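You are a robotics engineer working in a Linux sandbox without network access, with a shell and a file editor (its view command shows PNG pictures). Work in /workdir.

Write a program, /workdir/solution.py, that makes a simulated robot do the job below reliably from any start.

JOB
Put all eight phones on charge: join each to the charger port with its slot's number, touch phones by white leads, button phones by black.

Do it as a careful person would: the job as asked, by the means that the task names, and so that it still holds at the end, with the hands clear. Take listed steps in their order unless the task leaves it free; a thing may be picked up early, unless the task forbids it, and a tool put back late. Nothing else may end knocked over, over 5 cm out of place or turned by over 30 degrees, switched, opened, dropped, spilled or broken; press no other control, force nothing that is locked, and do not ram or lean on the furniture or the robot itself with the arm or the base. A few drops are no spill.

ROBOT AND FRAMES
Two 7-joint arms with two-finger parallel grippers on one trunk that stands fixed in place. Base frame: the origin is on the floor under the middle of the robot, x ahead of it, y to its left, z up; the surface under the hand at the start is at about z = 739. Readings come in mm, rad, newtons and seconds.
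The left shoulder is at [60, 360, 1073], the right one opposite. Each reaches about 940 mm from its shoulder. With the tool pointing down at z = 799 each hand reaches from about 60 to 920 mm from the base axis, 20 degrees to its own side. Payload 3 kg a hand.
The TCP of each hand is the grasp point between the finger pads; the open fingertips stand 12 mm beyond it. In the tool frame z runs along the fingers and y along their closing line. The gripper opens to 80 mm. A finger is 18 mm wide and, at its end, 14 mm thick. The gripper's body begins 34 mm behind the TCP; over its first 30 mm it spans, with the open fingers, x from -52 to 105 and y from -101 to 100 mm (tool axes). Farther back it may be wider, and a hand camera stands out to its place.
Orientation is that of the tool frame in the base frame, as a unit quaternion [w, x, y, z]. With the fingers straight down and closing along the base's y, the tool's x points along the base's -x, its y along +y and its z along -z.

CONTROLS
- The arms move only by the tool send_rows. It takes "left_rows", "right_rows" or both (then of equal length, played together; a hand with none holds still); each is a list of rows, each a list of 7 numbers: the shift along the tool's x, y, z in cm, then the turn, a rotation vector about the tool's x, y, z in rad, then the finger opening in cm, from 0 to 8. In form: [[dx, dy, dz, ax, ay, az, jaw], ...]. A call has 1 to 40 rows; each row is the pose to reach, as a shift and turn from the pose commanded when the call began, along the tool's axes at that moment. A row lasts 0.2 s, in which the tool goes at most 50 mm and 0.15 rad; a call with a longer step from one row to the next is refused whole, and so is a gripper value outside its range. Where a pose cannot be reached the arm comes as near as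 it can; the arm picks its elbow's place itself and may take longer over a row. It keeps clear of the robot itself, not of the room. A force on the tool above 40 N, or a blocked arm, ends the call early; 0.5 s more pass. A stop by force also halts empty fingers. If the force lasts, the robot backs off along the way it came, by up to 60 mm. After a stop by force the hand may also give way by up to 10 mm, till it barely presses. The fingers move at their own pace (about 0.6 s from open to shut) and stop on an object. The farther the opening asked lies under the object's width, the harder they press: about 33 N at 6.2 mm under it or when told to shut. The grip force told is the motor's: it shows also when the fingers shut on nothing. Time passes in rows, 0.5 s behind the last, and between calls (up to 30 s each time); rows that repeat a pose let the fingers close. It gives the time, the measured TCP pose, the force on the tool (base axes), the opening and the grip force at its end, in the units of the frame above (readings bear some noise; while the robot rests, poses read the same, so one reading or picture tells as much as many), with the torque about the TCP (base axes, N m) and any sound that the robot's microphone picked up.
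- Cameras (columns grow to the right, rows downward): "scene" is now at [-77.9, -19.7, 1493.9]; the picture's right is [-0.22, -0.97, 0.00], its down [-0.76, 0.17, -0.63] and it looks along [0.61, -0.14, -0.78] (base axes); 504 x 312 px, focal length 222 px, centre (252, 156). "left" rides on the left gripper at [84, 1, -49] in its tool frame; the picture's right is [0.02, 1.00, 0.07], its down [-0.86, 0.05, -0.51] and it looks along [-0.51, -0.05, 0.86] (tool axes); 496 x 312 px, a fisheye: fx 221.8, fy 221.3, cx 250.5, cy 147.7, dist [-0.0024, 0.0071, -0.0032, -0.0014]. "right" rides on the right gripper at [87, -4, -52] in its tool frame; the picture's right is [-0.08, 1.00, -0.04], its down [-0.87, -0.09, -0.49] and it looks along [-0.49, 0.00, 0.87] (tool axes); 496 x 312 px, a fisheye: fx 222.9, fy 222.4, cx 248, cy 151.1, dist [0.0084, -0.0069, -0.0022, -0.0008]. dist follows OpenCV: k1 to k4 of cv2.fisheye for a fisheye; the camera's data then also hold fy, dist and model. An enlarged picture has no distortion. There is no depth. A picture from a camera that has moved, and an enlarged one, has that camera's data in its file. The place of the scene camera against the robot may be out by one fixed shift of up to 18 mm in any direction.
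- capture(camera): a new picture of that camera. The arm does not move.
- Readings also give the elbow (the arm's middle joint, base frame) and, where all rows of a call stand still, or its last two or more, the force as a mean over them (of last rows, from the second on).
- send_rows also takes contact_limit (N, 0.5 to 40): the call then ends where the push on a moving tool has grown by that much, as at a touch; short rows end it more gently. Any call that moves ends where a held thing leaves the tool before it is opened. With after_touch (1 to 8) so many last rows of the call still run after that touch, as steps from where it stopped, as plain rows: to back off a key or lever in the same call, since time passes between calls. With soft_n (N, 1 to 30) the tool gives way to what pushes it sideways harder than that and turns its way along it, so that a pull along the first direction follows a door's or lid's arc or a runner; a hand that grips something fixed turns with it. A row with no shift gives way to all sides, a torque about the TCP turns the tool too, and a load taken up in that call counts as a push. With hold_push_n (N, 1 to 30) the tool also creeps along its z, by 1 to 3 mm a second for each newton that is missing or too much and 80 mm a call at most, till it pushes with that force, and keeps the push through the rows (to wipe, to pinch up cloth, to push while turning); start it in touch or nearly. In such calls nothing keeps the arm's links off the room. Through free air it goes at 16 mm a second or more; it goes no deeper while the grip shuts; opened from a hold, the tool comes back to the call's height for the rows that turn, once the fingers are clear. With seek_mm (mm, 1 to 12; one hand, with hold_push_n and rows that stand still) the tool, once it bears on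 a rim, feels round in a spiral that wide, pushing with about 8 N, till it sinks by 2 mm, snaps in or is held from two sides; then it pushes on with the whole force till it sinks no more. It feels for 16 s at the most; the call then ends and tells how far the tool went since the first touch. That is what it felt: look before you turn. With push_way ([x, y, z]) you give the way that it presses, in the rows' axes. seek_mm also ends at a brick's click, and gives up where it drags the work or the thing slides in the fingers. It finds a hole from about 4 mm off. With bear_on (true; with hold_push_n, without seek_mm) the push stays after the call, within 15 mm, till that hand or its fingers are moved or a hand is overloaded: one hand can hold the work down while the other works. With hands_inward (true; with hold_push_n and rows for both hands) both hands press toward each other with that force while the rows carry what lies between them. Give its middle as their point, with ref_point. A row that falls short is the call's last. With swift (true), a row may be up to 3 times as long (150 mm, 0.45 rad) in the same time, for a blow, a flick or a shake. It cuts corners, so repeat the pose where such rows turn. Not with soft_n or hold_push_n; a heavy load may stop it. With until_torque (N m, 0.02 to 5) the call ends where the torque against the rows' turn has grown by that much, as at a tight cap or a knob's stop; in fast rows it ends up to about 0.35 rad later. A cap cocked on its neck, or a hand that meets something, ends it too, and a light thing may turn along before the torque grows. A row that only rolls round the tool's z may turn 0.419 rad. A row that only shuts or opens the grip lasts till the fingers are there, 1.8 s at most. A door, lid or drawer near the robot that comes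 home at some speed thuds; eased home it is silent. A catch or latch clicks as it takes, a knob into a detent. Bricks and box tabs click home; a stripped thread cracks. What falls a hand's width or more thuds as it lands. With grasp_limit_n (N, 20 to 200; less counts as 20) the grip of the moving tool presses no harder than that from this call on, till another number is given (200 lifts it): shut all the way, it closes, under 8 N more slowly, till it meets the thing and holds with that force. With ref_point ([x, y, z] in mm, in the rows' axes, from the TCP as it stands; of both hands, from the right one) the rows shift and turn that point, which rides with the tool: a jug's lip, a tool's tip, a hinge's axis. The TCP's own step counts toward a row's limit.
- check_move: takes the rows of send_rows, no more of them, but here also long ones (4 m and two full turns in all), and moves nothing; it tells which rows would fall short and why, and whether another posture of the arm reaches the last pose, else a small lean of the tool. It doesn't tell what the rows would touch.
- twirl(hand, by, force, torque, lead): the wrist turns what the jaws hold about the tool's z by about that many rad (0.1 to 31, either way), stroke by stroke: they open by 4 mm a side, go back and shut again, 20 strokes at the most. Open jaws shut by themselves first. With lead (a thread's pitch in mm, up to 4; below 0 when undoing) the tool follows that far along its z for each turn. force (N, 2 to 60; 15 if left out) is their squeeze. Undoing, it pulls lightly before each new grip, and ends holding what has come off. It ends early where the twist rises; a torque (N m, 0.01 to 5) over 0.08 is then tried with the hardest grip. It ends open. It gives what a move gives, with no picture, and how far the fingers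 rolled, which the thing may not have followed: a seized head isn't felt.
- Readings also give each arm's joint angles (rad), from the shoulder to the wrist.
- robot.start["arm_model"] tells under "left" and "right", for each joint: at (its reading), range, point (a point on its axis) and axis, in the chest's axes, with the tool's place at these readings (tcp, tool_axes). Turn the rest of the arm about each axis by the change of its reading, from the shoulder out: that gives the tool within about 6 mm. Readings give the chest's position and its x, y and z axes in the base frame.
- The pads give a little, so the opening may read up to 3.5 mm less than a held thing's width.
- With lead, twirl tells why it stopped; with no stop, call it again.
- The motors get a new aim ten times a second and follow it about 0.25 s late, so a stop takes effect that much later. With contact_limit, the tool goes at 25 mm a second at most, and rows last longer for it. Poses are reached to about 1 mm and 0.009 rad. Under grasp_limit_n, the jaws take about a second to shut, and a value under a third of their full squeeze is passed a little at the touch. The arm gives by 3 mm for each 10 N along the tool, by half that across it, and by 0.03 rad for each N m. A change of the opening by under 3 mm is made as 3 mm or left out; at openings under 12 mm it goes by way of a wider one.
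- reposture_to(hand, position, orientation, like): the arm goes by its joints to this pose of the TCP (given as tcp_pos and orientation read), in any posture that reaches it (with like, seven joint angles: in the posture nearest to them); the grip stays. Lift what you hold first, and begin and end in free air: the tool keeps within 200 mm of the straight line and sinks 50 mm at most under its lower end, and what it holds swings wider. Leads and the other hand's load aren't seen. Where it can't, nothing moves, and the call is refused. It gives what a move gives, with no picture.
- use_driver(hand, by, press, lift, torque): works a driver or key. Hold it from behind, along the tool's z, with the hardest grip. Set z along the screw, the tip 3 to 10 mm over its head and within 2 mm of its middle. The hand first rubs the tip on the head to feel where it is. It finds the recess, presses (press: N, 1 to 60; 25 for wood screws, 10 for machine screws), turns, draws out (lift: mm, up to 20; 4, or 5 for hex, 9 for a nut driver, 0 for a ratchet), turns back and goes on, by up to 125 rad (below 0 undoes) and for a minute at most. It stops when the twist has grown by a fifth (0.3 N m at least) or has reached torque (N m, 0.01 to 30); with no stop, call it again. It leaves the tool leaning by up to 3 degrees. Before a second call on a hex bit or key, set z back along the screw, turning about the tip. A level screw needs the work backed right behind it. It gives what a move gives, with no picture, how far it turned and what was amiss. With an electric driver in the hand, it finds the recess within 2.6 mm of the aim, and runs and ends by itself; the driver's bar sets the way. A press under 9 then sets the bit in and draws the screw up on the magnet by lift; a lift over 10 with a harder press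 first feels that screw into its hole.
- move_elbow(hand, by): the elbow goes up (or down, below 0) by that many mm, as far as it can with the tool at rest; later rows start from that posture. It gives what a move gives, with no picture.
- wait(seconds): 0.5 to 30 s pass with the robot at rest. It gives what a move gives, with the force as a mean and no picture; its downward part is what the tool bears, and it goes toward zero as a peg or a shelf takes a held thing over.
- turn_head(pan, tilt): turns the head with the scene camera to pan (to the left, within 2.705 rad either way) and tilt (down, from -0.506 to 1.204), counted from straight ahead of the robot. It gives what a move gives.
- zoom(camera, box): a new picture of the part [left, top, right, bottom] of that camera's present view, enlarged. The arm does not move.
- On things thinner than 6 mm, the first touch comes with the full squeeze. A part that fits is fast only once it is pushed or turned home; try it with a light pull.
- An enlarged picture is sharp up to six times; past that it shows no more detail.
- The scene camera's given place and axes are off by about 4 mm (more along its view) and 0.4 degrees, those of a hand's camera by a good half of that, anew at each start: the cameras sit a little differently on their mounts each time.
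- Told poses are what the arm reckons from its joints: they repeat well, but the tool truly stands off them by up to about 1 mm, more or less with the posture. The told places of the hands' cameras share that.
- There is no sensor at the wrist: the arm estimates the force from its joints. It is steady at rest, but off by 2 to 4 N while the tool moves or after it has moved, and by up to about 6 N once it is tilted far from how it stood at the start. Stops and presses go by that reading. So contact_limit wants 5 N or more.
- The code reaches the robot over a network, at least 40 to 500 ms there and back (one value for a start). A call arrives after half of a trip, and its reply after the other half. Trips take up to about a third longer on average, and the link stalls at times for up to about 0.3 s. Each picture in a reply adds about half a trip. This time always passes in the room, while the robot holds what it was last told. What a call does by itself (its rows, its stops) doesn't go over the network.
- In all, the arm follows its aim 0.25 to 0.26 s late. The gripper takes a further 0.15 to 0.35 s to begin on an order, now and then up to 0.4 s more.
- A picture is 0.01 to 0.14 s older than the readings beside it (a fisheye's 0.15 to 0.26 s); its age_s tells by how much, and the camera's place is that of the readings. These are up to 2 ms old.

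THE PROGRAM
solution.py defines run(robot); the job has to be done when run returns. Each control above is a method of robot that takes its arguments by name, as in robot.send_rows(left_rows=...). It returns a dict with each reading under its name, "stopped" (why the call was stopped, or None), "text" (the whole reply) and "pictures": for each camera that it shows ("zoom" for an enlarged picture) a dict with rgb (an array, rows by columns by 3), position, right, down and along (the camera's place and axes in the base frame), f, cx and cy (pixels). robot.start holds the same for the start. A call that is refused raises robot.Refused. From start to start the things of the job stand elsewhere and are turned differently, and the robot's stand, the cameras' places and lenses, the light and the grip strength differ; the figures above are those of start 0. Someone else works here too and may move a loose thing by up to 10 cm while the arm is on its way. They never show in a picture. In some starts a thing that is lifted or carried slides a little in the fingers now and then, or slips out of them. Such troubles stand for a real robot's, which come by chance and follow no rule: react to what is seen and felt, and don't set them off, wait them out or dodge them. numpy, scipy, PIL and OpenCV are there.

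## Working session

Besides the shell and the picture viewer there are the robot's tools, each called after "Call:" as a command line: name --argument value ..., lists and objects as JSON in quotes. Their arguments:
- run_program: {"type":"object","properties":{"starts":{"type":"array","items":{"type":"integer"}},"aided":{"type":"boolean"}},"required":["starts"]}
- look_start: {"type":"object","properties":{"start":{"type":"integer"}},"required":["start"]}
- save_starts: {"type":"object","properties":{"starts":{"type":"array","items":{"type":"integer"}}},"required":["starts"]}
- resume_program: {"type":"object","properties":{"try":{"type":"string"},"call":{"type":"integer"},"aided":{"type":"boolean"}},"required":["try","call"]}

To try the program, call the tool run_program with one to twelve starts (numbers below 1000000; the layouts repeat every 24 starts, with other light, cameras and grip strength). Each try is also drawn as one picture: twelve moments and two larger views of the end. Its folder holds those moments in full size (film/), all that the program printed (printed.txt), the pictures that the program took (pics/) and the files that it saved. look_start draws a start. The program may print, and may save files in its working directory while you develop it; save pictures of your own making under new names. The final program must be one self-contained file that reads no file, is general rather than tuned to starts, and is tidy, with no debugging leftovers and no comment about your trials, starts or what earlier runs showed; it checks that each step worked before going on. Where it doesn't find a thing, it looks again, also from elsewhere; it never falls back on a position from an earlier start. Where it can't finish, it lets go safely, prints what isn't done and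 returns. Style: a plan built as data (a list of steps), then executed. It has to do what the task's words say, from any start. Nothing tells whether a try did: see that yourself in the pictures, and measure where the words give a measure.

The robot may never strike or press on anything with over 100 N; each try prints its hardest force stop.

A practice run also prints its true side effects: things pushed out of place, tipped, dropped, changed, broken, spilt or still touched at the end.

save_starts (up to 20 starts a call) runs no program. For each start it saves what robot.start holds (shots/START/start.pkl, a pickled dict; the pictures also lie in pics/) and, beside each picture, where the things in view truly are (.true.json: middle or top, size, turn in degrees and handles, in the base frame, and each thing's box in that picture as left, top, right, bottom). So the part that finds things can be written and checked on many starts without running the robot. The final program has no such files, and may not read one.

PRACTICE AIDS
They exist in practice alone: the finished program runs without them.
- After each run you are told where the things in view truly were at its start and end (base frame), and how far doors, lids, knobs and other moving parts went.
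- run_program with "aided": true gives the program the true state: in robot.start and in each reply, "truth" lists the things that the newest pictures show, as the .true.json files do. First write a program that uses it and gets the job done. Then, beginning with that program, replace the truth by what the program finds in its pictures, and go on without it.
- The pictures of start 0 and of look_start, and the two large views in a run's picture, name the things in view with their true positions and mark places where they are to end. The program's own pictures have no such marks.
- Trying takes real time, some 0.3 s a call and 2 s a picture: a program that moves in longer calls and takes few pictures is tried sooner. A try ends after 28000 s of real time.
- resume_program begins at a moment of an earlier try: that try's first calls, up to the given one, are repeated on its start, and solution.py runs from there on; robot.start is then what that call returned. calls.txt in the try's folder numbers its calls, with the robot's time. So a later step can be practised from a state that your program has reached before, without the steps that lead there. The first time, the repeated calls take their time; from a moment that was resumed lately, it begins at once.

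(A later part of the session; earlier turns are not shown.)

View /workdir/pics/a.png

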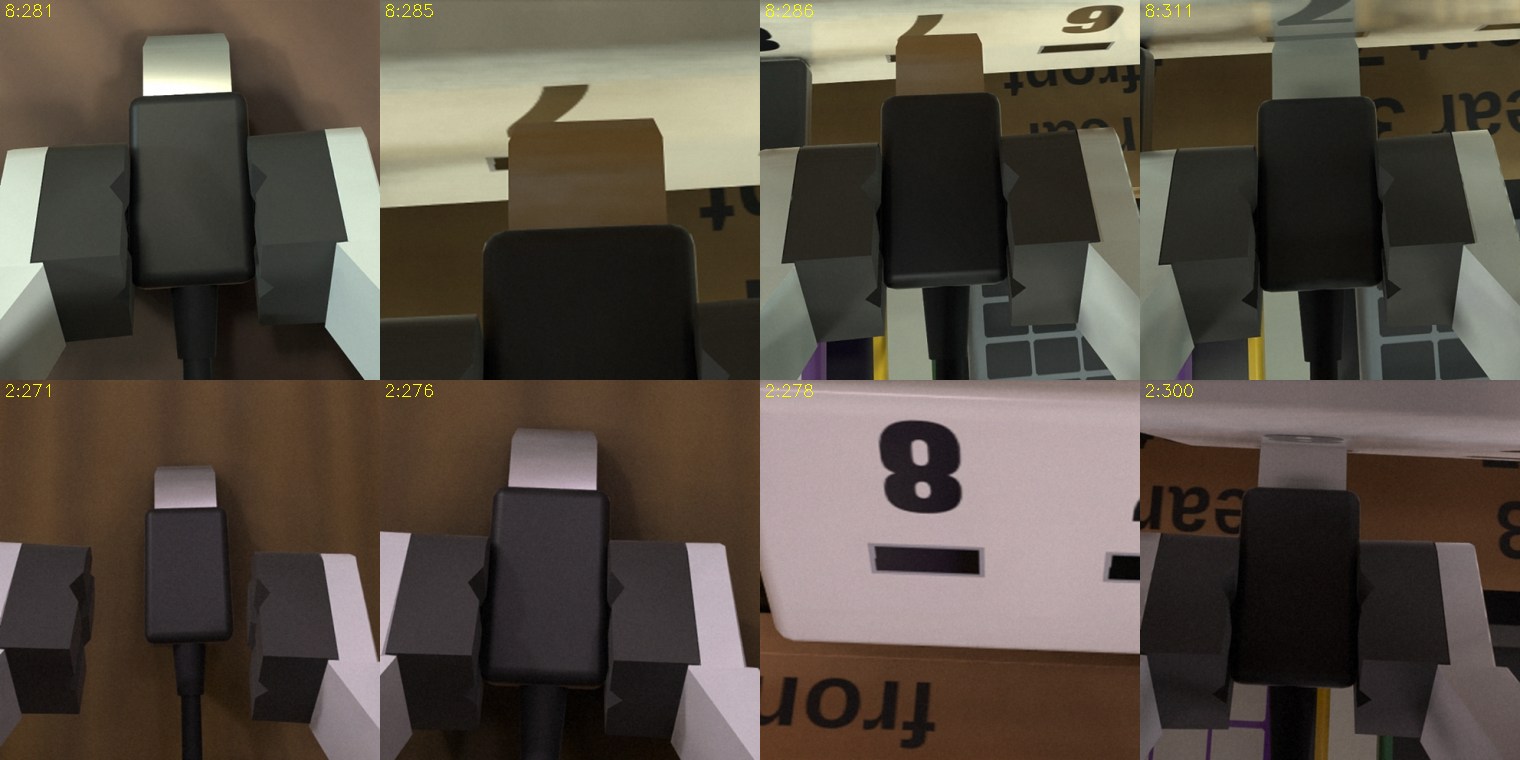

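```bash
cd /workdir && wc -l parts/* && cat parts/10_head.py parts/15_dev.py parts/20_model.py parts/30_kin.py
```

```text
   85 parts/10_head.py
   47 parts/15_dev.py
   64 parts/20_model.py
   99 parts/30_kin.py
  130 parts/40_view.py
  251 parts/50_arm.py
   88 parts/60_station.py
  158 parts/65_chart.py
  219 parts/70_handle.py
  391 parts/80_job.py
 1532 total
"""Put eight phones on charge: each lead goes into its charger port, then into its phone.

Lengths are in mm. Places are given in the bench frame: its origin lies on the bench
under the middle of the charger's ports, x runs toward the rack, y to the left, z up.
"""
from dataclasses import dataclass

import cv2
import numpy as np
from scipy.optimize import least_squares
from scipy.sparse.csgraph import dijkstra
from scipy.spatial.transform import Rotation

# ---------------------------------------------------------------- geometry

EX, EY, EZ = np.eye(3)
DOWN = np.diag([-1.0, 1.0, -1.0])


def vec(*values):
    return np.array(values, float)


def unit(v):
    return v / (np.linalg.norm(v, axis=-1, keepdims=True) + 1e-12)


def turn(rotvec):
    return Rotation.from_rotvec(rotvec).as_matrix()


def rotvec_of(matrix):
    return Rotation.from_matrix(matrix).as_rotvec()


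def heading(angle):
    return np.stack([np.cos(angle), np.sin(angle), np.zeros_like(angle)], -1)


def attitude(camera_side, lift):
    """Tool axes with the camera toward a heading, raised (or lowered) by an angle."""
    return turn(EZ * (camera_side - np.pi)) @ turn(EY * lift) @ DOWN


def in_steps(poses, shift, twist):
    """The poses with others between them, at most that many mm and rad apart."""
    track = [poses[0]]
    for (start, was), (end, tool) in zip(poses, poses[1:]):
        change = rotvec_of(was.T @ tool)
        count = int(np.ceil(max(1, np.linalg.norm(end - start) / shift, np.linalg.norm(change) / twist)))
        track += [(start + (end - start) * share, was @ turn(change * share))
                  for share in np.arange(1, count + 1) / count]
    return track


def wrapped(angle):
    return (angle + np.pi) % (2 * np.pi) - np.pi


def grid(*axes):
    return np.stack(np.meshgrid(*axes, indexing="ij"), -1).astype(float)


def span(half, step):
    count = int(round(half / step))
    return np.arange(-count, count + 1) * float(step)


def ring(corners):
    return np.stack([corners, np.roll(corners, -1, 0)], 1)


def oblong(depth, width):
    corners = [(1, 1), (1, 0), (1, -1), (0, -1), (-1, -1), (-1, 0), (-1, 1), (0, 1)]
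    return ring(np.array([(x * depth / 2, y * width / 2, 0) for x, y in corners]))


def circle(diameter):
    return ring(heading(np.arange(12) * np.pi / 6) * diameter / 2)


class Setback(Exception):
    """A step did not work; it may be tried again."""


import pickle, time  # dev
np.set_printoptions(precision=2, suppress=True, linewidth=200)  # dev
LOG = []  # dev
CALLS = [0, 0.0]  # dev
def note(*a):  # dev
    LOG.append(f"[{CALLS[0]} {CALLS[1]:.0f}s] " + " ".join(f"{x:.2f}" if isinstance(x, (float, np.floating)) else str(x) for x in a))  # dev
    if CALLS[0]: open("log.txt", "w").write("\n".join(LOG) + "\n")  # dev
    elif 'STEP' not in LOG[-1]: print(LOG[-1])  # dev
def keep(name, thing):  # dev
    if CALLS[0]: pickle.dump([{k: v for k, v in t.__dict__.items() if k != "blurred"} if isinstance(t, View) else t for t in thing] if isinstance(thing, tuple) else thing, open(f"{name}.pkl", "wb"))  # dev
class Counting:  # dev
    def __init__(self, robot): self._r = robot  # dev
    def __getattr__(self, n):  # dev
        v = getattr(self._r, n)  # dev
        if n in ("start", "Refused"): return v  # dev
        def f(**k):  # dev
            CALLS[0] += 1  # dev
            try: r = v(**k)  # dev
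            except self._r.Refused as e: note("REFUSED", n, str(e)[:150]); raise  # dev
            CALLS[1] = r.get("clock", CALLS[1])  # dev
            with open("trace.pkl", "ab") as out: pickle.dump((CALLS[0], n, k, {a: b for a, b in r.items() if a != "pictures"}), out)  # dev
            for p in (r.get("pictures") or {}).values(): p["call"] = CALLS[0]  # dev
            if r.get("stopped") and "contact_limit" not in k: note("STOPPED", n, r["stopped"])  # dev
            return r  # dev
        return f  # dev
RESUME = None  # dev
def snapshot(job, index):  # dev
    start = {k: v for k, v in job.robot.start.items() if k not in ("truth", "text")}  # dev
    start["pictures"] = {n: dict(p, rgb=p["rgb"].shape) for n, p in start["pictures"].items()}  # dev
    keep(f"state{CALLS[0]}", dict(index=index, start=start, job={k: v for k, v in job.__dict__.items() if k not in ("robot", "arms", "arm_at")},  # dev
         arms={a.name: {k: v for k, v in a.__dict__.items() if k not in ("robot", "other", "reply", "linkage", "random", "lens")} for a in job.arms}))  # dev
def dev_start(robot):  # dev
    robot = Counting(robot)  # dev
    if not RESUME: return robot, Job(robot), 0  # dev
    import base64  # dev
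    state, now = pickle.loads(base64.b64decode(RESUME[1])), robot.start  # dev
    for p in state["start"]["pictures"].values(): p["rgb"] = np.zeros(p["rgb"], np.uint8)  # dev
    robot.start = state["start"]  # dev
    job = Job(robot)  # dev
    job.__dict__.update(state["job"])  # dev
    CALLS[:] = RESUME[0], now["clock"]  # dev
    for a in job.arms:  # dev
        a.__dict__.update(state["arms"][a.name])  # dev
        a.reply = now if "left_tcp_pos" in now else robot.wait(seconds=0.5)  # dev
        a.set_frame(a.frame)  # dev
        a.jaw = min(a.opening, 80)  # dev
    return robot, job, state["index"]  # dev
# ---------------------------------------------------------------- the equipment

BENCH_HEIGHT = 739.0
BENCH_TOP = np.array([[-180, -458], [308, 450]], float)
CHARGER_TOP = 30.0
PORTS = {n: vec(0, 135 - 30 * n, CHARGER_TOP) for n in range(1, 9)}
SOCKETS = {n: vec(164, 220 - 88 * n, 161) if n <= 4 else vec(92, 572 - 88 * n, 127)
           for n in range(1, 9)}

# Boxes (low corner, high corner) that the arms keep out of.
STATION = np.array([
    [[-31, -128, 0], [25, 128, 30]],         # charger
    [[-14, -152, 0], [12, 152, 7]],          # its screws
    [[53, -179, 0], [199, 179, 55]],         # rack
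    [[84, -158, 0], [100, 158, 127]],        # button phones
    [[157, -170, 0], [171, 170, 161]],       # touch phones
], float)
MAINS_CORD = np.array([[20, -8, 0], [310, 8, 12]], float)
FIXTURES = np.concatenate([STATION, [
    [[306, -2000, 0], [900, 2000, 2000]],    # wall
    [[265, -50, 180], [900, 50, 300]],       # wall outlet
    [[-200, 448, 0], [900, 2000, 25]],       # the neighbour's mat
    [[150, 500, 0], [900, 2000, 330]],       # the neighbour's board
    [[-400, -2000, 0], [900, -540, 90]],     # things on the next table
]])
WITH_CORDS = np.concatenate([FIXTURES, [[[-40, -130, 0], [60, 130, 130]], [[30, -160, 0], [190, 160, 230]]]])

BODY, SLEEVE, CORD = 24.0, 8.0, 365.0
BODY_ROUND = 1.3


@dataclass(eq=False)
class Kind:
    """A kind of plug. Its frame lies where the pin leaves the body, with x toward the tip."""
    width: float
    thick: float
    pin_width: float
    pin_thick: float
    pin_round: float
    pin: float
    rim: np.ndarray


CHARGER_PLUG = Kind(16, 9, 12, 4.5, 0, 9, np.vstack([oblong(5.6, 13.2), oblong(7, 14.6)]))
PHONE_PLUGS = {"white": Kind(12.5, 7, 8.3, 2.6, 0, 6, np.vstack([oblong(3.4, 9), oblong(5.2, 10.8)])),
               "black": Kind(9.5, 9, 3.3, 3.3, 1.65, 14, np.vstack([circle(4.4), circle(6.2)]))}
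COLOURS = {n: "white" if n <= 4 else "black" for n in SOCKETS}
LANDMARKS = ([(place, CHARGER_PLUG.rim) for place in PORTS.values()]
             + [(place, PHONE_PLUGS[COLOURS[n]].rim) for n, place in SOCKETS.items()])


@dataclass(eq=False)
class Plug:
    """A plug that lies on the bench."""
    kind: Kind
    colour: str
    place: np.ndarray
    yaw: float
    likeness: float

    def at(self, ahead):
        return self.place + ahead * heading(self.yaw)


# ---------------------------------------------------------------- the arm's shape and reach

def hand_spheres():
    """Rows of x, y, z, radius in the tool frame that cover the gripper, opened for a plug."""
    body = [(x, y, z, 5) for y in np.linspace(-97, 97, 17)
            for x, z in ((-14, -39), (14, -39), (-21, -62), (21, -62), (-20, -115), (20, -115))]
    back_box = [(-50, y, z, 2) for y in (-16, 0, 16) for z in (-53, -70, -86)]
    camera = [(93, 0, -63, 20), (68, 0, -78, 9), (48, 0, -88, 9)]
    wrist = [(0, 0, z, 50) for z in (-135, -170, -207, -240)] + [(0, -62, -138, 30)]
    fingers = [(x, side * y, z, 2) for side in (-1, 1) for x in (-7, 7)
               for y, z in ((10, 10), (23, 10), (23, -6), (35, -24))]
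    return np.array(fingers + body + back_box + camera + wrist, float)


HAND = hand_spheres()


def box_gap(centres, radii, boxes):
    """Smallest distance of each set of spheres (..., n, 3) from the boxes."""
    gaps = [np.linalg.norm(np.maximum(np.maximum(low - centres, centres - high), 0), axis=-1)
            for low, high in boxes]
    return (np.min(gaps, 0) - radii).min(-1)


def placed(spheres, position, axes):
    return position[..., None, :] + spheres[:, :3] @ np.swapaxes(axes, -1, -2)


def hand_gap(pose, boxes=FIXTURES):
    return box_gap(placed(HAND, *pose), HAND[:, 3], boxes)


class Linkage:
    """Forward and inverse kinematics of one arm, for many postures at once."""

    LINK_RADII = vec(70, 70, 62, 62, 62, 62, 58, 58, 36, 36, 52, 52)

    def __init__(self, model, chest, frame):
        origin, axes = frame
        self.zero = np.array(model["at"])
        self.low, self.high = np.array(model["range"]).T
        self.points = (np.array(model["point"]) + chest - origin) @ axes
        self.axes = unit(np.array(model["axis"]) @ axes)
        self.tcp = (np.array(model["tcp"]) + chest - origin) @ axes
        self.tool = axes.T @ np.array(model["tool_axes"]).T
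        self.cross = [np.cross(np.eye(3), axis) for axis in self.axes]

    def forward(self, q):
        """TCP, tool axes, joint places and joint axes of the postures q (n, 7)."""
        rot, shift = np.tile(np.eye(3), (len(q), 1, 1)), np.zeros((len(q), 3))
        points, axes = [], []
        for i, cross in enumerate(self.cross):
            points.append(rot @ self.points[i] + shift)
            axes.append(rot @ self.axes[i])
            angle = (q[:, i] - self.zero[i])[:, None, None]
            rot = rot @ (np.eye(3) + np.sin(angle) * cross + (1 - np.cos(angle)) * (cross @ cross))
            shift = points[-1] - rot @ self.points[i]
        return rot @ self.tcp + shift, rot @ self.tool, np.stack(points, 1), np.stack(axes, 1)

    def pose(self, q):
        return tuple(part[0] for part in self.forward(q[None])[:2])

    def inverse(self, q, position, tool=None, steps=15, ease=0.0):
        """Postures near q that reach the pose, and which of them do.

        Without tool axes only the place counts; ease draws the joints off their ends.
        """
        weight = 0.0 if tool is None else 0.3
        for step in range(steps):
            tcp, now, points, axes = self.forward(q)
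            twist = 0 * tcp if tool is None else rotvec_of(tool @ np.swapaxes(now, 1, 2))
            error = np.hstack([(position - tcp) / 1000, twist * weight])
            jac_t = np.concatenate([np.cross(axes, tcp[:, None] - points) / 1000, axes * weight], 2)
            jac = np.swapaxes(jac_t, 1, 2)
            drift = np.exp(8 * (self.low - q)) - np.exp(8 * (q - self.high))
            drift *= (ease if step < steps - 6 else 0) / (np.abs(drift).max(1, keepdims=True) + 0.03)
            rest = error[..., None] - jac @ drift[..., None]
            change = drift + (jac_t @ np.linalg.solve(jac @ jac_t + 1e-5 * np.eye(6), rest))[..., 0]
            change /= np.maximum(1, np.abs(change).max(1, keepdims=True) / 0.3)
            q = np.clip(q + change, self.low + 0.01, self.high - 0.01)
        return q, np.linalg.norm(error, axis=1) < 3e-4

    def strain(self, q):
        return (np.exp(6 * (self.low - q)) + np.exp(6 * (q - self.high))).sum(-1)

    def link_centres(self, points, axes):
        """Centres of the spheres that cover the arm from the shoulder to the wrist."""
        shoulder, elbow, wrist = points[:, 1], points[:, 3], points[:, 5]
        fore = axes[:, 4] * np.sign(np.sum(axes[:, 4] * (wrist - elbow), 1, keepdims=True))
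        side = axes[:, 5]
        return np.stack([
            shoulder + 60 * axes[:, 1], shoulder - 60 * axes[:, 1],
            0.6 * shoulder + 0.4 * points[:, 2], 0.3 * shoulder + 0.7 * points[:, 2],
            elbow + 50 * axes[:, 3], elbow - 50 * axes[:, 3],
            wrist - 290 * fore, wrist - 220 * fore,
            wrist - 150 * fore + 70 * side, wrist - 80 * fore + 85 * side,
            wrist + 78 * side, wrist], 1)
```

```bash
cd /workdir && cat parts/40_view.py parts/50_arm.py
```

```text
# ---------------------------------------------------------------- pictures

def sample(image, pixels):
    """The image's values between its pixels, for columns and rows (..., 2)."""
    flat = pixels.reshape(-1, 2).astype(np.float32)
    padded = np.resize(flat, (-(-len(flat) // 1024), 1024, 2))
    values = cv2.remap(image, padded, None, cv2.INTER_LINEAR, borderMode=cv2.BORDER_REPLICATE)
    return values.reshape(-1, *image.shape[2:])[:len(flat)].reshape(pixels.shape[:-1] + image.shape[2:])


class View:
    """An undistorted picture whose camera is placed in a given frame."""

    def __init__(self, picture, frame, mount_error=np.zeros(6)):
        origin, axes = frame
        told = np.column_stack([picture["right"], picture["down"], picture["along"]])
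        self.picture = picture
        self.axes = axes.T @ told @ turn(mount_error[3:])
        self.place = (picture["position"] + told @ mount_error[:3] - origin) @ axes
        self.focal = picture["f"]
        self.middle = vec(picture["cx"], picture["cy"]) - 0.5
        self.size = vec(*picture["rgb"].shape[1::-1])
        self.blurred = {}

    def pixels(self, points):
        seen = (points - self.place) @ self.axes
        return self.middle + self.focal * seen[..., :2] / np.maximum(seen[..., 2:], 1)

    def shows(self, points, border=1):
        pixels = self.pixels(points)
        return ((pixels >= border) & (pixels <= self.size - 1 - border)).all(-1)

    def scale(self, point):
        """Pixels to a mm at a point."""
        return self.focal / np.linalg.norm(point - self.place)

    def at_pixels(self, pixels, blur):
        if blur not in self.blurred:
            self.blurred[blur] = cv2.GaussianBlur(self.picture["rgb"].astype(np.float32), (0, 0), blur)
        return sample(self.blurred[blur], pixels)

    def colours(self, points):
        return self.at_pixels(self.pixels(points), 0.7)

    def edge_fit(self, edges, blur):
        """From 0 to 1: how plainly the colour changes across each edge (..., 2, 3)."""
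        blur = 1.5 ** round(np.log(np.clip(blur, 1, 12)) / np.log(1.5))
        ends = self.pixels(edges)
        run = ends[..., 1:, :] - ends[..., :1, :]
        across = unit(run[..., ::-1] * (1, -1)) * blur
        along = ends[..., :1, :] + run * vec(0.125, 0.375, 0.625, 0.875)[:, None]
        sides = [np.sqrt(self.at_pixels(along + way * across, blur)) for way in (-1, 1)]
        step = np.linalg.norm((sides[0] - sides[1]).mean(-2), axis=-1)
        return step / (step + 1.5)

    def nearest_steps(self, edges):
        """For each edge: the pixel near its middle where the colour steps, and the way across, by its worth."""
        ends = self.pixels(edges)
        run = ends[:, 1] - ends[:, 0]
        across, offsets = unit(run[:, ::-1] * (1, -1)), span(5, 0.25)
        along = ends[:, :1] + run[:, None] * np.linspace(0.05, 0.95, 16)[:, None]
        profiles = self.at_pixels(along[:, None] + offsets[:, None, None] * across[:, None, None], 0.7).mean(2)
        steps = np.linalg.norm(profiles[:, 8:] - profiles[:, :-8], axis=-1)
        peak = (steps - 0.6 * steps.max(1, keepdims=True)).clip(0) + 1e-9
        strength = np.ptp(steps, axis=1) * np.linalg.norm(run, axis=1).clip(0, 30) / 30
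        worth = strength / np.hypot(strength, 20) * self.shows(edges.mean(1), 6)
        return ends.mean(1) + across * (peak @ offsets[4:-4] / peak.sum(1))[:, None], across * worth[:, None]


def fit_outline(views, outline, limits, reach):
    """The values within their limits whose outline lies best on the views' edges, and how well.

    outline maps a view and values (n, k) to edges (n, m, 2, 3); reach tells how many mm it may be off.
    """
    random = np.random.default_rng(0)
    tries = random.uniform(-1, 1, (500 * len(limits), len(limits)))
    centre = outline(views[0], tries[:1] * 0).mean((0, 1, 2))
    for width in np.geomspace(max(reach / 12, 0.3), 0.04, 4 * len(limits)):
        scores = np.mean([view.edge_fit(outline(view, tries * limits), width * view.scale(centre))
                          for view in views], (0, 2))
        best = tries[np.argsort(-scores)[:20]]
        base, one, another = best[random.integers(20, size=(3, 250))]
        jitter = random.normal(0, width / reach, base.shape)
        tries = np.vstack([best, np.clip(base + 0.6 * (one - another) + jitter, -1, 1)])

    def misses(shares, steps):
        middles = [view.pixels(outline(view, shares[None] * limits)[0]).mean(1) for view in views]
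        return np.concatenate([*(((middle - pixel) * across).sum(1)
                                 for middle, (pixel, across) in zip(middles, steps)), 0.5 * shares])

    shares = best[0]
    for _ in range(3):
        steps = [view.nearest_steps(outline(view, shares[None] * limits)[0]) for view in views]
        shares = least_squares(misses, shares, args=(steps,), loss="cauchy", f_scale=0.5).x
    global LAST; LAST = misses(shares, steps)  # dev
    return shares * limits, scores.max()


def charger_pattern(step):
    """The charger's top from above: white, with dark ports and numbers, on a darker bench."""
    x, y = np.moveaxis(grid(span(42, step), span(150, step)), -1, 0)
    off_port = np.where(np.abs(y) < 120, np.abs(y % 30 - 15), 99)
    pattern = np.where((np.abs(x + 3) < 27) & (np.abs(y) < 127), 1.0, 0.25)
    pattern[(np.abs(x) < 3) & (off_port < 6.5)] = 0.1
    pattern[(np.abs(x + 18) < 9) & (off_port < 4.5)] = 0.4
    return cv2.GaussianBlur(pattern.astype(np.float32), (0, 0), 0.8)


def match_charger(view, around, reach, yaws, rises, step):
    """Likeness, and the bench frame within the view's frame, of the best match."""
    pattern = charger_pattern(step)
    plane = grid(span(reach[0] + 42, step), span(reach[1] + 150, step), [CHARGER_TOP])[:, :, 0]
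    best = (-1.0, None)
    for yaw in yaws:
        axes = turn(EZ * yaw)
        for rise in rises:
            points = plane @ axes.T + around + rise * EZ
            whiteness = view.colours(points).min(-1)
            likeness = cv2.matchTemplate(whiteness, pattern, cv2.TM_CCOEFF_NORMED)
            i, j = np.unravel_index(likeness.argmax(), likeness.shape)
            top = points[i + pattern.shape[0] // 2, j + pattern.shape[1] // 2]
            if likeness[i, j] > best[0] and view.shows(top):
                best = (float(likeness[i, j]), (top - CHARGER_TOP * EZ, axes))
    return best


def nested(outer, inner):
    return outer[0] + outer[1] @ inner[0], outer[1] @ inner[1]


# ---------------------------------------------------------------- moving an arm

BASE = (np.zeros(3), np.eye(3))
PARKED = vec(-0.75, -0.45, 0, 2.25, 0, 1.35, 0)


def body_spheres(own, other, frame):
    """Rows of x, y, z, radius that one arm keeps out of: trunk, head, bases and the parked other arm."""
    origin, axes = frame
    trunk = [(-150, 0, z, 35) for z in range(800, 1500, 60)] + [(-105, 0, 1490, 70)]
    spheres = [(*(vec(*place) - origin) @ axes, radius) for *place, radius in trunk]
    spheres += [(*linkage.points[0] - drop * EZ, 105) for linkage in (own, other) for drop in range(0, 321, 80)]
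    tcp, _, points, joint_axes = other.forward(PARKED[None])
    links = other.link_centres(points, joint_axes)[0]
    spheres += [(*shoulder + 60 * EZ, 165) for shoulder in links[:2]] + [(*tcp[0] + 70 * EZ, 170)]
    return np.vstack([spheres, np.c_[links, Linkage.LINK_RADII + 45]])


class Arm:
    """One arm with its camera, commanded in its own estimate of the bench frame."""

    def __init__(self, robot, name):
        self.robot, self.name = robot, name
        self.side = 1 if name == "left" else -1
        self.other = None
        self.reply = robot.start
        self.jaw = 80.0
        self.mount_error = np.zeros(6)
        self.sockets = dict(SOCKETS)
        self.random = np.random.default_rng(0)
        self.set_frame(BASE)
        self.lens = robot.start["pictures"][name]
        camera = View(self.lens, BASE)
        self.lens_place = (camera.place - self.position) @ self.tool
        self.lens_axes = self.tool.T @ camera.axes

    def set_frame(self, frame):
        start = self.robot.start
        chest = vec(*start["chest position"])
        self.frame = frame
        self.linkage = Linkage(start["arm_model"][self.name], chest, frame)
        self.position, self.tool = self.measured()
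        other = Linkage(start["arm_model"]["right" if self.side > 0 else "left"], chest, frame)
        self.body = body_spheres(self.linkage, other, frame)

    def reading(self, what):
        return np.array(self.reply[f"{self.name}_{what}"], float)

    def measured(self):
        origin, axes = self.frame
        tool = Rotation.from_quat(np.roll(self.reading("orientation"), -1)).as_matrix()
        return (self.reading("tcp_pos") - origin) @ axes, axes.T @ tool

    @property
    def joints(self):
        return self.reading("joint angles")

    @property
    def opening(self):
        return float(self.reading("grip_width"))

    @property
    def force(self):
        return self.reading("contact_force") @ self.frame[1]

    @property
    def camera_place(self):
        return self.position + self.tool @ self.lens_place

    def look(self, point, radius):
        """An enlarged view of the surroundings of a point."""
        seen = ((point - self.position) @ self.tool - self.lens_place) @ self.lens_axes
        off_axis = np.arctan2(np.hypot(*seen[:2]), seen[2])
        pixel = vec(self.lens["cx"], self.lens["cy"]) + self.lens["f"] * off_axis * unit(seen[:2])
        half = self.lens["f"] * np.arctan(radius / np.linalg.norm(seen))
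        size = vec(*self.lens["rgb"].shape[1::-1])
        box = np.r_[np.clip(pixel - half, 0, size - 30), np.clip(pixel + half, 30, size)]
        reply = self.robot.zoom(camera=self.name, box=[int(round(v)) for v in box])
        return View(reply["pictures"]["zoom"], self.frame, self.mount_error)

    def rows(self, poses):
        rows, twist = [], np.zeros(3)
        for place, tool in poses:
            least = rotvec_of(self.tool.T @ tool)
            twist = min(least, least - 2 * np.pi * unit(least), key=lambda way: np.linalg.norm(way - twist))
            rows.append([*(place - self.position) @ self.tool / 10, *twist, self.jaw / 10])
        return {f"{self.name}_rows": np.array(rows).tolist()}

    def follow(self, poses, pace=20.0, jaw=None, rest=0, **options):
        """Go straight from pose to pose, at so many mm a row; False if stopped on the way."""
        self.jaw = self.jaw if jaw is None else jaw
        track = in_steps([(self.position, self.tool), *poses], pace, 0.11)[1:]
        track += track[-1:] * rest
        for first in range(0, len(track), 24):
            part = track[first:first + 24]
            self.reply = self.robot.send_rows(**self.rows(part), **options)
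            if self.reply["stopped"] or "out of reach" in self.reply["text"]:
                if not self.reply["stopped"]: note("SHORT", self.reply["text"][:200], self.joints)  # dev
                self.position, self.tool = self.measured()
                return False
            self.position, self.tool = part[-1]
        return True

    def glide(self, *places, **options):
        return self.follow([(place, self.tool) for place in places or [self.position]], **options)

    def swing(self, q):
        """Go by the joints to a posture; False if refused or stopped."""
        position, tool = self.linkage.pose(q)
        origin, axes = self.frame
        quaternion = np.roll(Rotation.from_matrix(axes @ tool).as_quat(), 1)
        try:
            self.reply = self.robot.reposture_to(
                hand=self.name, position=(origin + axes @ position).tolist(),
                orientation=quaternion.tolist(), like=q.tolist())
        except self.robot.Refused:
            note("  from", self.name, self.joints, "to", q, position)  # dev
            self.reply = {**self.reply, "stopped": None}
            return False
        self.position, self.tool = self.measured() if self.reply["stopped"] else (position, tool)
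        return not self.reply["stopped"]

    def spheres(self, q):
        tcp, tool, points, axes = self.linkage.forward(q)
        centres = np.concatenate([self.linkage.link_centres(points, axes), placed(HAND, tcp, tool)], 1)
        return centres, np.r_[Linkage.LINK_RADII, HAND[:, 3]]

    def room(self, q, boxes):
        """For each posture, its gap to the bench, the boxes and the robot with its other arm parked."""
        centres, radii = self.spheres(q)
        padded = radii + 10 * (np.arange(len(radii)) < len(Linkage.LINK_RADII))
        gaps = [box_gap(centres, padded, boxes), (centres[..., 2] - padded).min(1) + 3]
        centres, radii = centres[:, radii > 15], radii[radii > 15]
        from_shoulder = np.linalg.norm(centres[:, None, 8:] - centres[:, :2, None], axis=-1)
        from_body = np.linalg.norm(centres[:, None, 4:] - self.body[:, None, :3], axis=-1) - self.body[:, 3:]
        gaps += [(from_shoulder - radii[8:]).min((1, 2)) - 93, (from_body - radii[4:]).min((1, 2))]
        return np.min(gaps, 0)

    def strains(self, q, track, boxes):
        """How hard rows along the track would be from each posture; endless if they would fail."""
        worst = np.zeros(len(q))
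        for pose in track if len(q) else ():
            was, (q, good) = q, self.linkage.inverse(q, *pose, 6)
            good &= (np.abs(q - was).max(1) < 0.7) & (self.room(q, boxes) > 0)
            worst = np.maximum(worst, np.where(good, self.linkage.strain(q), np.inf))
            if np.isinf(worst).all():
                break
        return worst

    def postures(self, poses, boxes=FIXTURES):
        """Postures at the first pose from which rows lead on through the rest, with their costs."""
        linkage, track = self.linkage, in_steps(poses, 40, 0.25)
        if min(hand_gap(pose, boxes) for pose in track) <= 0:
            return []
        seeds = np.vstack([self.joints, self.joints + self.random.normal(0, 0.7, (24, 7)),
                           self.random.uniform(linkage.low, linkage.high, (70, 7))])
        starts = []
        for anchor in {0, len(track) - 1}:
            q, good = linkage.inverse(seeds.clip(linkage.low, linkage.high), *track[anchor], 45, 0.1)
            for pose in track[:anchor][::-1]:
                q, good = linkage.inverse(q[good], *pose, 6) if good.any() else (q, good)
            starts.append(q[good])
        starts = np.vstack(starts)
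        cost = 8 * self.strains(starts, track, boxes) + np.linalg.norm(starts - self.joints, axis=1)
        kept = []
        for index in np.argsort(cost)[:np.isfinite(cost).sum()]:
            if all(np.abs(starts[index] - earlier).max() > 0.35 for _, earlier in kept):
                kept.append((cost[index], starts[index]))
        return kept

    def effort(self, poses):
        """The least strain with which the arm can follow the poses."""
        starts = np.reshape([q for _, q in self.postures(poses)], (-1, 7))
        return self.strains(starts, in_steps(poses, 40, 0.25), FIXTURES).min(initial=9.0)

    def route(self, goal, boxes, margin):
        """A few postures that lead to the goal, found on a roadmap of raised postures between."""
        linkage, random = self.linkage, self.random
        ends = np.array([self.joints, goal])
        tips, end_room = linkage.forward(ends)[0], self.room(ends, boxes)
        share = random.uniform(-0.3, 1.3, (70, 1)).clip(0, 1)
        wild = random.uniform(0, 1, (70, 1)) ** 2
        places = tips[0] + share * (tips[1] - tips[0]) + wild * random.normal(0, 100, (70, 3))
        places[:, 2] = random.uniform(places[:, 2].clip(0, 420), 480)
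        nodes = ends[0] + share * (ends[1] - ends[0]) + wild * random.normal(0, 0.7, (70, 7))
        nodes = linkage.inverse(nodes.clip(linkage.low, linkage.high), places, None, 16, 0.05)[0]
        nodes = np.vstack([ends, nodes[self.room(nodes, boxes) > margin]])

        def passable(start, end):
            q = np.linspace(start, end, 3 + int(np.abs(end - start).max() / 0.06))
            tcp, tool = linkage.forward(q)[:2]
            needed = (end_room - 3 + 0.1 * np.linalg.norm(tcp[:, None] - tips, axis=-1)).min(1)
            stray = np.linalg.norm(tcp[:, None] - np.linspace(tcp[0], tcp[-1], 20), axis=-1).min(1)
            return (stray.max() < 130 and tool[:, 2, 2].max() < 0
                    and tcp[:, 2].min() > tcp[[0, -1], 2].min() - 30
                    and (self.room(q, boxes) >= np.minimum(needed, margin)).all())

        tolls = 0.25 + 2 * linkage.strain(nodes)
        lengths = np.linalg.norm(nodes[:, None] - nodes, axis=-1) + tolls + tolls[:, None]
        while True:
            toward_goal = dijkstra(lengths, indices=1, return_predecessors=True)[1]
            way = [0]
            while way[-1] != 1:
                if toward_goal[way[-1]] < 0:
                    return None
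                way.append(toward_goal[way[-1]])
            shut = [(i, j) for i, j in zip(way, way[1:]) if not passable(nodes[i], nodes[j])]
            if not shut:
                return nodes[way[1:]]
            for i, j in shut:
                lengths[i, j] = lengths[j, i] = 0

    def edge_over(self, q, boxes):
        """Go by rows to where a posture has the tool, if that way is free."""
        pose = self.linkage.pose(q)
        passed = [self.joints[None]]
        for step in in_steps([(self.position, self.tool), pose], 20, 0.11):
            passed.append(self.linkage.inverse(passed[-1], *step, 6)[0])
        room = self.room(np.vstack(passed), boxes)
        note("edge_over", room.min(), room[[0, -1]], passed[-1][0] - q)  # dev
        return room.min() > min(10, room[0] - 3, room[-1] - 3) and self.follow([pose])

    def can_follow(self, poses):
        if np.isinf(self.strains(self.joints[None], in_steps(poses, 40, 0.25), FIXTURES)[0]):
            note("CANNOT follow from", self.joints)  # dev
            return False
        reply = self.robot.check_move(**self.rows(in_steps(poses, 1000, 0.6)))
        if "every row" not in reply["text"]: note("CANNOT", reply["text"])  # dev
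        return "fall short" not in reply["text"]

    def travel(self, poses, boxes=FIXTURES, options=None):
        """Go through free air to the first pose, in a posture that suits the later ones."""
        self.other.park()
        options = options or self.postures(poses, boxes)
        for margin in (20, 12, 5):
            for _, goal in options[:3]:
                way = self.route(goal, boxes, margin)
                if way is None: note("no route", margin, self.joints, goal)  # dev
                arrived = way is not None and all(
                    self.swing(q) or not self.reply["stopped"] and self.edge_over(q, boxes) for q in way)
                if way is not None and self.reply["stopped"]:
                    raise Setback(f"the {self.name} arm met something on its way")
                if arrived and (len(poses) == 1 or self.can_follow(poses)):
                    return
        raise Setback(f"the {self.name} arm finds no way")

    def park(self):
        if np.abs(self.joints - PARKED).max() > 0.2:
            self.travel([self.linkage.pose(PARKED)], WITH_CORDS, [(0, PARKED)])
```

```bash
cd /workdir && cat parts/60_station.py parts/65_chart.py
```

```text
# ---------------------------------------------------------------- finding the station

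def find_station(robot, arms):
    """Find the charger with the head's camera, turning the head if need be."""
    pan, tilt = robot.start["head pan, tilt"]
    size = vec(*robot.start["pictures"]["scene"]["rgb"].shape[1::-1])
    box = np.r_[size // 4, 3 * size // 4].astype(int).tolist()
    for aside, lower in ((0, 0), (0.4, 0), (-0.4, 0), (0, 0.25), (0, -0.25), (0.8, 0), (-0.8, 0)):
        if aside or lower:
            robot.turn_head(pan=pan + aside, tilt=min(tilt + lower, 1.2))
        view = View(robot.zoom(camera="scene", box=box)["pictures"]["zoom"], BASE)
        likeness, frame = match_charger(view, vec(500, -50, BENCH_HEIGHT), (220, 450),
                                        np.radians(span(24, 3)), [0], 3)
        if likeness > 0.65:
            for arm in arms:
                arm.set_frame(frame)
            return
    raise Setback("the charger is nowhere to be seen")


def find_rim(views, place, rim, reach, rise=0.0):
    """Where the mouth of a port or socket shows near its place, and how plainly."""
    shift, score = fit_outline(views, lambda view, shifts: place + rim + shifts[:, None, None],
                               vec(reach, reach, rise), reach)
    return place + shift, score


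def sight_station(arm):
    """Pictures of the ports and sockets with the hand turned several ways."""
    stands = [(vec(20, 0, 290), attitude(np.pi, 0.2)), (vec(60, 0, 260), attitude(np.pi, 0)),
              (vec(110, 0, 270), attitude(arm.side * 1.9, 0.3)),
              (vec(110, 0, 270), attitude(-arm.side * 1.9, 0.3)),
              (vec(30, 0, 250), attitude(np.pi, -0.6))]
    sights = [(CHARGER_TOP * EZ, 130), (vec(128, 88, 144), 85), (vec(128, -88, 144), 85)]
    likeness, pictures = 0.0, []
    for stand in stands:
        try:
            arm.travel([stand])
        except Setback:
            continue
        if likeness < 0.65:
            likeness, frame = match_charger(arm.look(CHARGER_TOP * EZ, 190), 0 * EZ, (50, 50),
                                            np.radians(span(4, 0.5)), span(21, 3), 2)
            arm.set_frame(nested(arm.frame, frame) if likeness >= 0.65 else arm.frame)
        else:
            pictures += [arm.look(middle, radius).picture for middle, radius in sights
                         if unit(arm.camera_place - middle)[2] > 0.55]
    return pictures


def fit_station(arm, pictures, reach):
    """Fit the bench frame and the seat of the hand's camera to the ports and sockets."""
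    sightings = []
    for picture in pictures:
        view = View(picture, arm.frame, arm.mount_error)
        for index, (place, rim) in enumerate(LANDMARKS):
            if view.shows(place, 25) and unit(view.place - place)[2] > 0.55:
                found, score = find_rim([view], place, rim, reach)
                if score > 0.4:
                    sightings.append((picture, index, view.pixels(found), view.scale(found)))
    if len(sightings) < 20:
        raise Setback(f"the {arm.name} hand sees too little of the station")

    def misfit(values):
        frame = nested(arm.frame, (values[:3], turn(EZ * values[3] / 300)))
        mount_error = values[4:10] / (1, 1, 1, 300, 300, 300)
        places = np.array([place for place, _ in LANDMARKS])
        places[8:] = places[8:] @ turn(EZ * values[10] / 300) + values[11:]
        misses = [(View(picture, frame, mount_error).pixels(places[index]) - pixel) / scale
                  for picture, index, pixel, scale in sightings]
        doubts = values[4:] * np.r_[[0.12] * 3, [0.25] * 3, [0.8] * 4]
        return np.r_[np.ravel(misses), doubts], frame, mount_error, places

    best = least_squares(lambda values: misfit(values)[0], np.zeros(14), loss="soft_l1", f_scale=0.3)
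    misses, frame, arm.mount_error, places = misfit(best.x)
    arm.sockets = dict(zip(SOCKETS, places[8:]))
    arm.set_frame(frame)
    note("calibrated", arm.name, len(sightings), np.median(np.abs(misses)), (np.abs(misses) > 1.5).sum(), best.x, frame[0], rotvec_of(frame[1])[2])  # dev
    return np.median(np.abs(misses))


def calibrate(arm):
    pictures = sight_station(arm)
    fit_station(arm, pictures, 9)
    if fit_station(arm, pictures, 3) > 0.5:
        raise Setback(f"the {arm.name} hand's pictures of the station do not agree")


# ---------------------------------------------------------------- finding the leads

MAP = grid(np.arange(-230, 330), np.arange(-520, 520), [4])[:, :, 0]
OVER_LANE, OVER_SIDE, OVER_BACK = vec(0, 215, 390), vec(110, 230, 390), vec(185, 90, 410)


def hidden(points, eye, boxes):
    """Which points have one of the boxes between them and the eye."""
    result = np.zeros(points.shape[:-1], bool)
    for box in boxes:
        ends = [(corner - points) / (eye - points + 1e-6) for corner in box]
        result |= np.minimum(*ends).max(-1).clip(0) < np.maximum(*ends).min(-1)
    return result


def plug_pattern(kind):
    """Points on and around a lying plug, and how much of each it covers."""
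    points = grid(np.arange(-46, 23), span(14, 1), [0]).reshape(-1, 3)
    x, y = points[:, 0], np.abs(points[:, 1])
    half = np.select([x > kind.pin, x > 0, x >= -BODY, x >= -BODY - SLEEVE],
                     [-9, kind.pin_width / 2, kind.width / 2 + 0.3, 2.8], 1.7)
    cover = cv2.GaussianBlur(np.clip(half - y + 0.5, 0, 1).reshape(69, 29), (0, 0), 0.9).ravel()
    near = (x < kind.pin + 8) & (y < np.where(x < -BODY - SLEEVE, 7, kind.width / 2 + 5))
    return points[near], cover[near]


class Chart:
    """The bench from above, a pixel to the mm, with the leads that stand out from it."""

    def __init__(self, views):
        image, total = np.zeros(MAP.shape), np.zeros(MAP.shape[:2])
        for view in views:
            pixels = view.pixels(MAP)
            weight = np.clip(np.minimum(pixels, view.size - 1 - pixels).min(-1) / 30, 0, 1)
            weight *= (view.focal / 500) ** 4
            image += view.at_pixels(pixels, 0.7) * weight[..., None]
            total += weight
        self.eye = views[0].place
        screens = [*STATION + [[-2], [2]], *STATION[3:] + (BODY + SLEEVE) * EZ, MAINS_CORD]
        self.seen = (total > 0) & ~hidden(MAP, self.eye, screens)
        self.seen &= MAP[..., 1] * np.sign(self.eye[1]) > -40
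        self.bench = self.seen & ((MAP[..., :2] > BENCH_TOP[0]) & (MAP[..., :2] < BENCH_TOP[1])).all(-1)
        self.image = image / (total[..., None] + 1e-9)
        red, green, blue = np.moveaxis(np.log(self.image + 8), -1, 0)
        self.bright = self.standing_out((green + blue) / 2)
        self.dark = self.standing_out(-red)
        self.grey = self.standing_out(blue - red)
        self.cords = {"white": self.bright.clip(0, 1),
                      "black": np.sqrt(self.dark.clip(0) * (self.grey + 0.03).clip(0))}
        covered = (self.bright > 0.45) | (self.grey * (self.dark.clip(0) + 0.3) > 0.08)
        self.clutter = np.float32(covered & self.bench)

    def standing_out(self, layer):
        """A layer less the bare bench around each point."""
        usual = np.median(layer[self.bench])
        coded = np.where(self.bench, np.clip(128 + 110 * (layer - usual), 0, 255),
                         255 * (MAP.sum(-1) % 2))
        ground = (cv2.medianBlur(coded.astype(np.uint8), 51) - 127.5) / 110 + usual
        return ((layer - ground) * self.seen).astype(np.float32)

    @staticmethod
    def read(layer, points):
        return sample(layer, (points - MAP[0, 0])[..., 1::-1])

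    def plug_near(self, spot, kind, colour):
        """The plug of that kind which matches best around a spot."""
        layer = self.bright if colour == "white" else self.grey
        points, cover = plug_pattern(kind)
        points = points + BODY / 2 * EX
        yaw = 0.0
        for shifts, turns, stride in ((grid(span(21, 3), span(2, 2), [0]), span(180, 10), 3),
                                      (grid(span(2, 1), span(1.5, 0.75), [0]), span(8, 2), 1)):
            shifts, yaws = shifts.reshape(-1, 3), yaw + np.radians(turns)
            across = np.swapaxes(turn(yaws[:, None] * EZ), 1, 2)
            values = self.read(layer, spot + (shifts[:, None] + points[::stride]) @ across[:, None])
            values = values.clip(-0.05)
            likeness = (unit(values - values.mean(-1, keepdims=True))
                        @ unit(cover[::stride] - cover[::stride].mean()))
            i, j = np.unravel_index(likeness.argmax(), likeness.shape)
            spot, yaw = spot + shifts[j] @ across[i], yaws[i]
        place = vec(*spot[:2], kind.thick / 2) + BODY / 2 * heading(yaw)
        return Plug(kind, colour, place, yaw, likeness[i, j])

    def plugs(self, colour, least=0.75):
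        """The loose plugs of one colour."""
        layer, faintest = (self.bright, 0.4) if colour == "white" else (self.grey, 0.1)
        disc = cv2.getStructuringElement(cv2.MORPH_ELLIPSE, (7, 7))
        thick = cv2.GaussianBlur(cv2.morphologyEx(layer * self.bench, cv2.MORPH_OPEN, disc), (0, 0), 6)
        peaks = (thick == cv2.dilate(thick, np.ones((9, 9)))) & (thick > faintest / 2)
        found = [self.plug_near(spot, kind, colour)
                 for spot in MAP[peaks][np.argsort(-thick[peaks])[:40]]
                 for kind in (CHARGER_PLUG, PHONE_PLUGS[colour])]
        kept = []
        for plug in sorted(found, key=lambda plug: -plug.likeness):
            tail = plug.at(np.arange(-45, -10)[:, None])
            is_white = np.median(self.read(self.bright, tail)) > 0.45
            apart = [np.linalg.norm(plug.at(-BODY / 2) - other.at(-BODY / 2)) for other in kept]
            whole = self.read(np.float32(self.seen), plug.at(vec(3, -12, -27)[:, None])).min() > 0.5
            if plug.likeness > least and whole and is_white == (colour == "white") and min(apart, default=99) > 10:
                kept.append(plug)
        return kept

    def trace(self, plug, end=None):
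        """The cord from a plug on, in steps of 4 mm, and how plainly it shows (up to an end plug)."""
        layer, in_sight = self.cords[plug.colour], np.float32(self.bench)
        full = np.median(self.read(layer, plug.at(-BODY - SLEEVE - np.arange(8)[:, None]))) + 1e-3
        tracks, angles, scores = plug.at(-BODY - SLEEVE)[None, None], vec(plug.yaw + np.pi), vec(0)
        bends, last_bends, arrivals = span(0.45, 0.05), vec(0), []
        for step in range(1, int(CORD / 4) + 5):
            tried = angles[:, None] + bends
            points, aside = tracks[:, -1:] + 4 * heading(tried), 4 * heading(tried + np.pi / 2)
            on, left, right = (np.minimum(self.read(layer, points + way * aside) / full, 1.1)
                               for way in (0, 1, -1))
            gain = np.where(self.read(in_sight, points) > 0.5, on - 0.4 * np.minimum(left, right), 0.55)
            totals = scores[:, None] + gain - 2 * bends ** 2 - 12 * (bends - last_bends[:, None]) ** 2
            if end:
                to_go = np.linalg.norm(points - end.at(-BODY - SLEEVE), axis=-1)
                totals -= 0.3 * (to_go - max(CORD + 8 - 4 * step, 5)).clip(0)
            order = np.argsort(-totals, axis=None)[:4000]
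            cells = np.rint(np.dstack([points[..., :2] / 2.5, tried / 0.2])).reshape(-1, 3)[order]
            order = order[np.sort(np.unique(cells @ (1e6, 1e3, 1), return_index=True)[1])[:700]]
            i, j = np.unravel_index(order, totals.shape)
            tracks = np.concatenate([tracks[i], points[i, j, None]], 1)
            angles, scores, last_bends = tried[i, j], totals[i, j], bends[j]
            if end and abs(4 * step - CORD) < 20:
                there = (to_go[i, j] < 5) & (np.cos(angles - end.yaw) > 0.8)
                arrivals += list(zip(tracks[there], scores[there] / step))
        return max(arrivals, key=lambda arrival: arrival[1], default=(tracks[0], 0.0))

    def cord(self, plug):
        """Points along a plug and its cord."""
        return np.vstack([plug.at(vec(5, -5, -15, -25)[:, None]), self.trace(plug)[0]])

    def partner(self, plug, ends):
        """The end that the cord from a charger plug leads to, if it shows."""
        scores = {end: self.trace(plug, end)[1] for end in ends}
        note("partners", plug.place[:2].round(), [round(float(t), 2) for t in scores.values()])  # dev
        return max((end for end in ends if scores[end] > 0.7), key=scores.get, default=None)

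    def littered(self, centre, yaw, along, across, but=()):
        """How many square mm of leads lie in two strips beside a line, but for one given cord."""
        points = grid(np.arange(*along), np.r_[np.arange(*across), -np.arange(*across)], [0])
        points = centre + points.reshape(-1, 3) @ turn(EZ * yaw).T
        points = points[self.read(self.clutter, points) > 0.5]
        if len(but) and len(points):
            points = points[np.linalg.norm((points[:, None] - but)[..., :2], axis=-1).min(1) > 11]
        return len(points)


def survey(arm, stand):
    """Chart the bench on the arm's own side."""
    arm.travel([(stand * (1, arm.side, 1), attitude(arm.side * np.pi / 2, 0.2))], WITH_CORDS)
    tiles = [(50, 200, 340), (-75, 90, 165), (-75, 340, 165), (180, 340, 165), (200, 120, 165)]
    chart = Chart([arm.look(vec(x, arm.side * y, 0), radius) for x, y, radius in tiles])
    cv2.imwrite(f"chart{CALLS[0]:04d}.png", chart.image[::-1, ::-1, ::-1].astype(np.uint8))  # dev
    return chart
```

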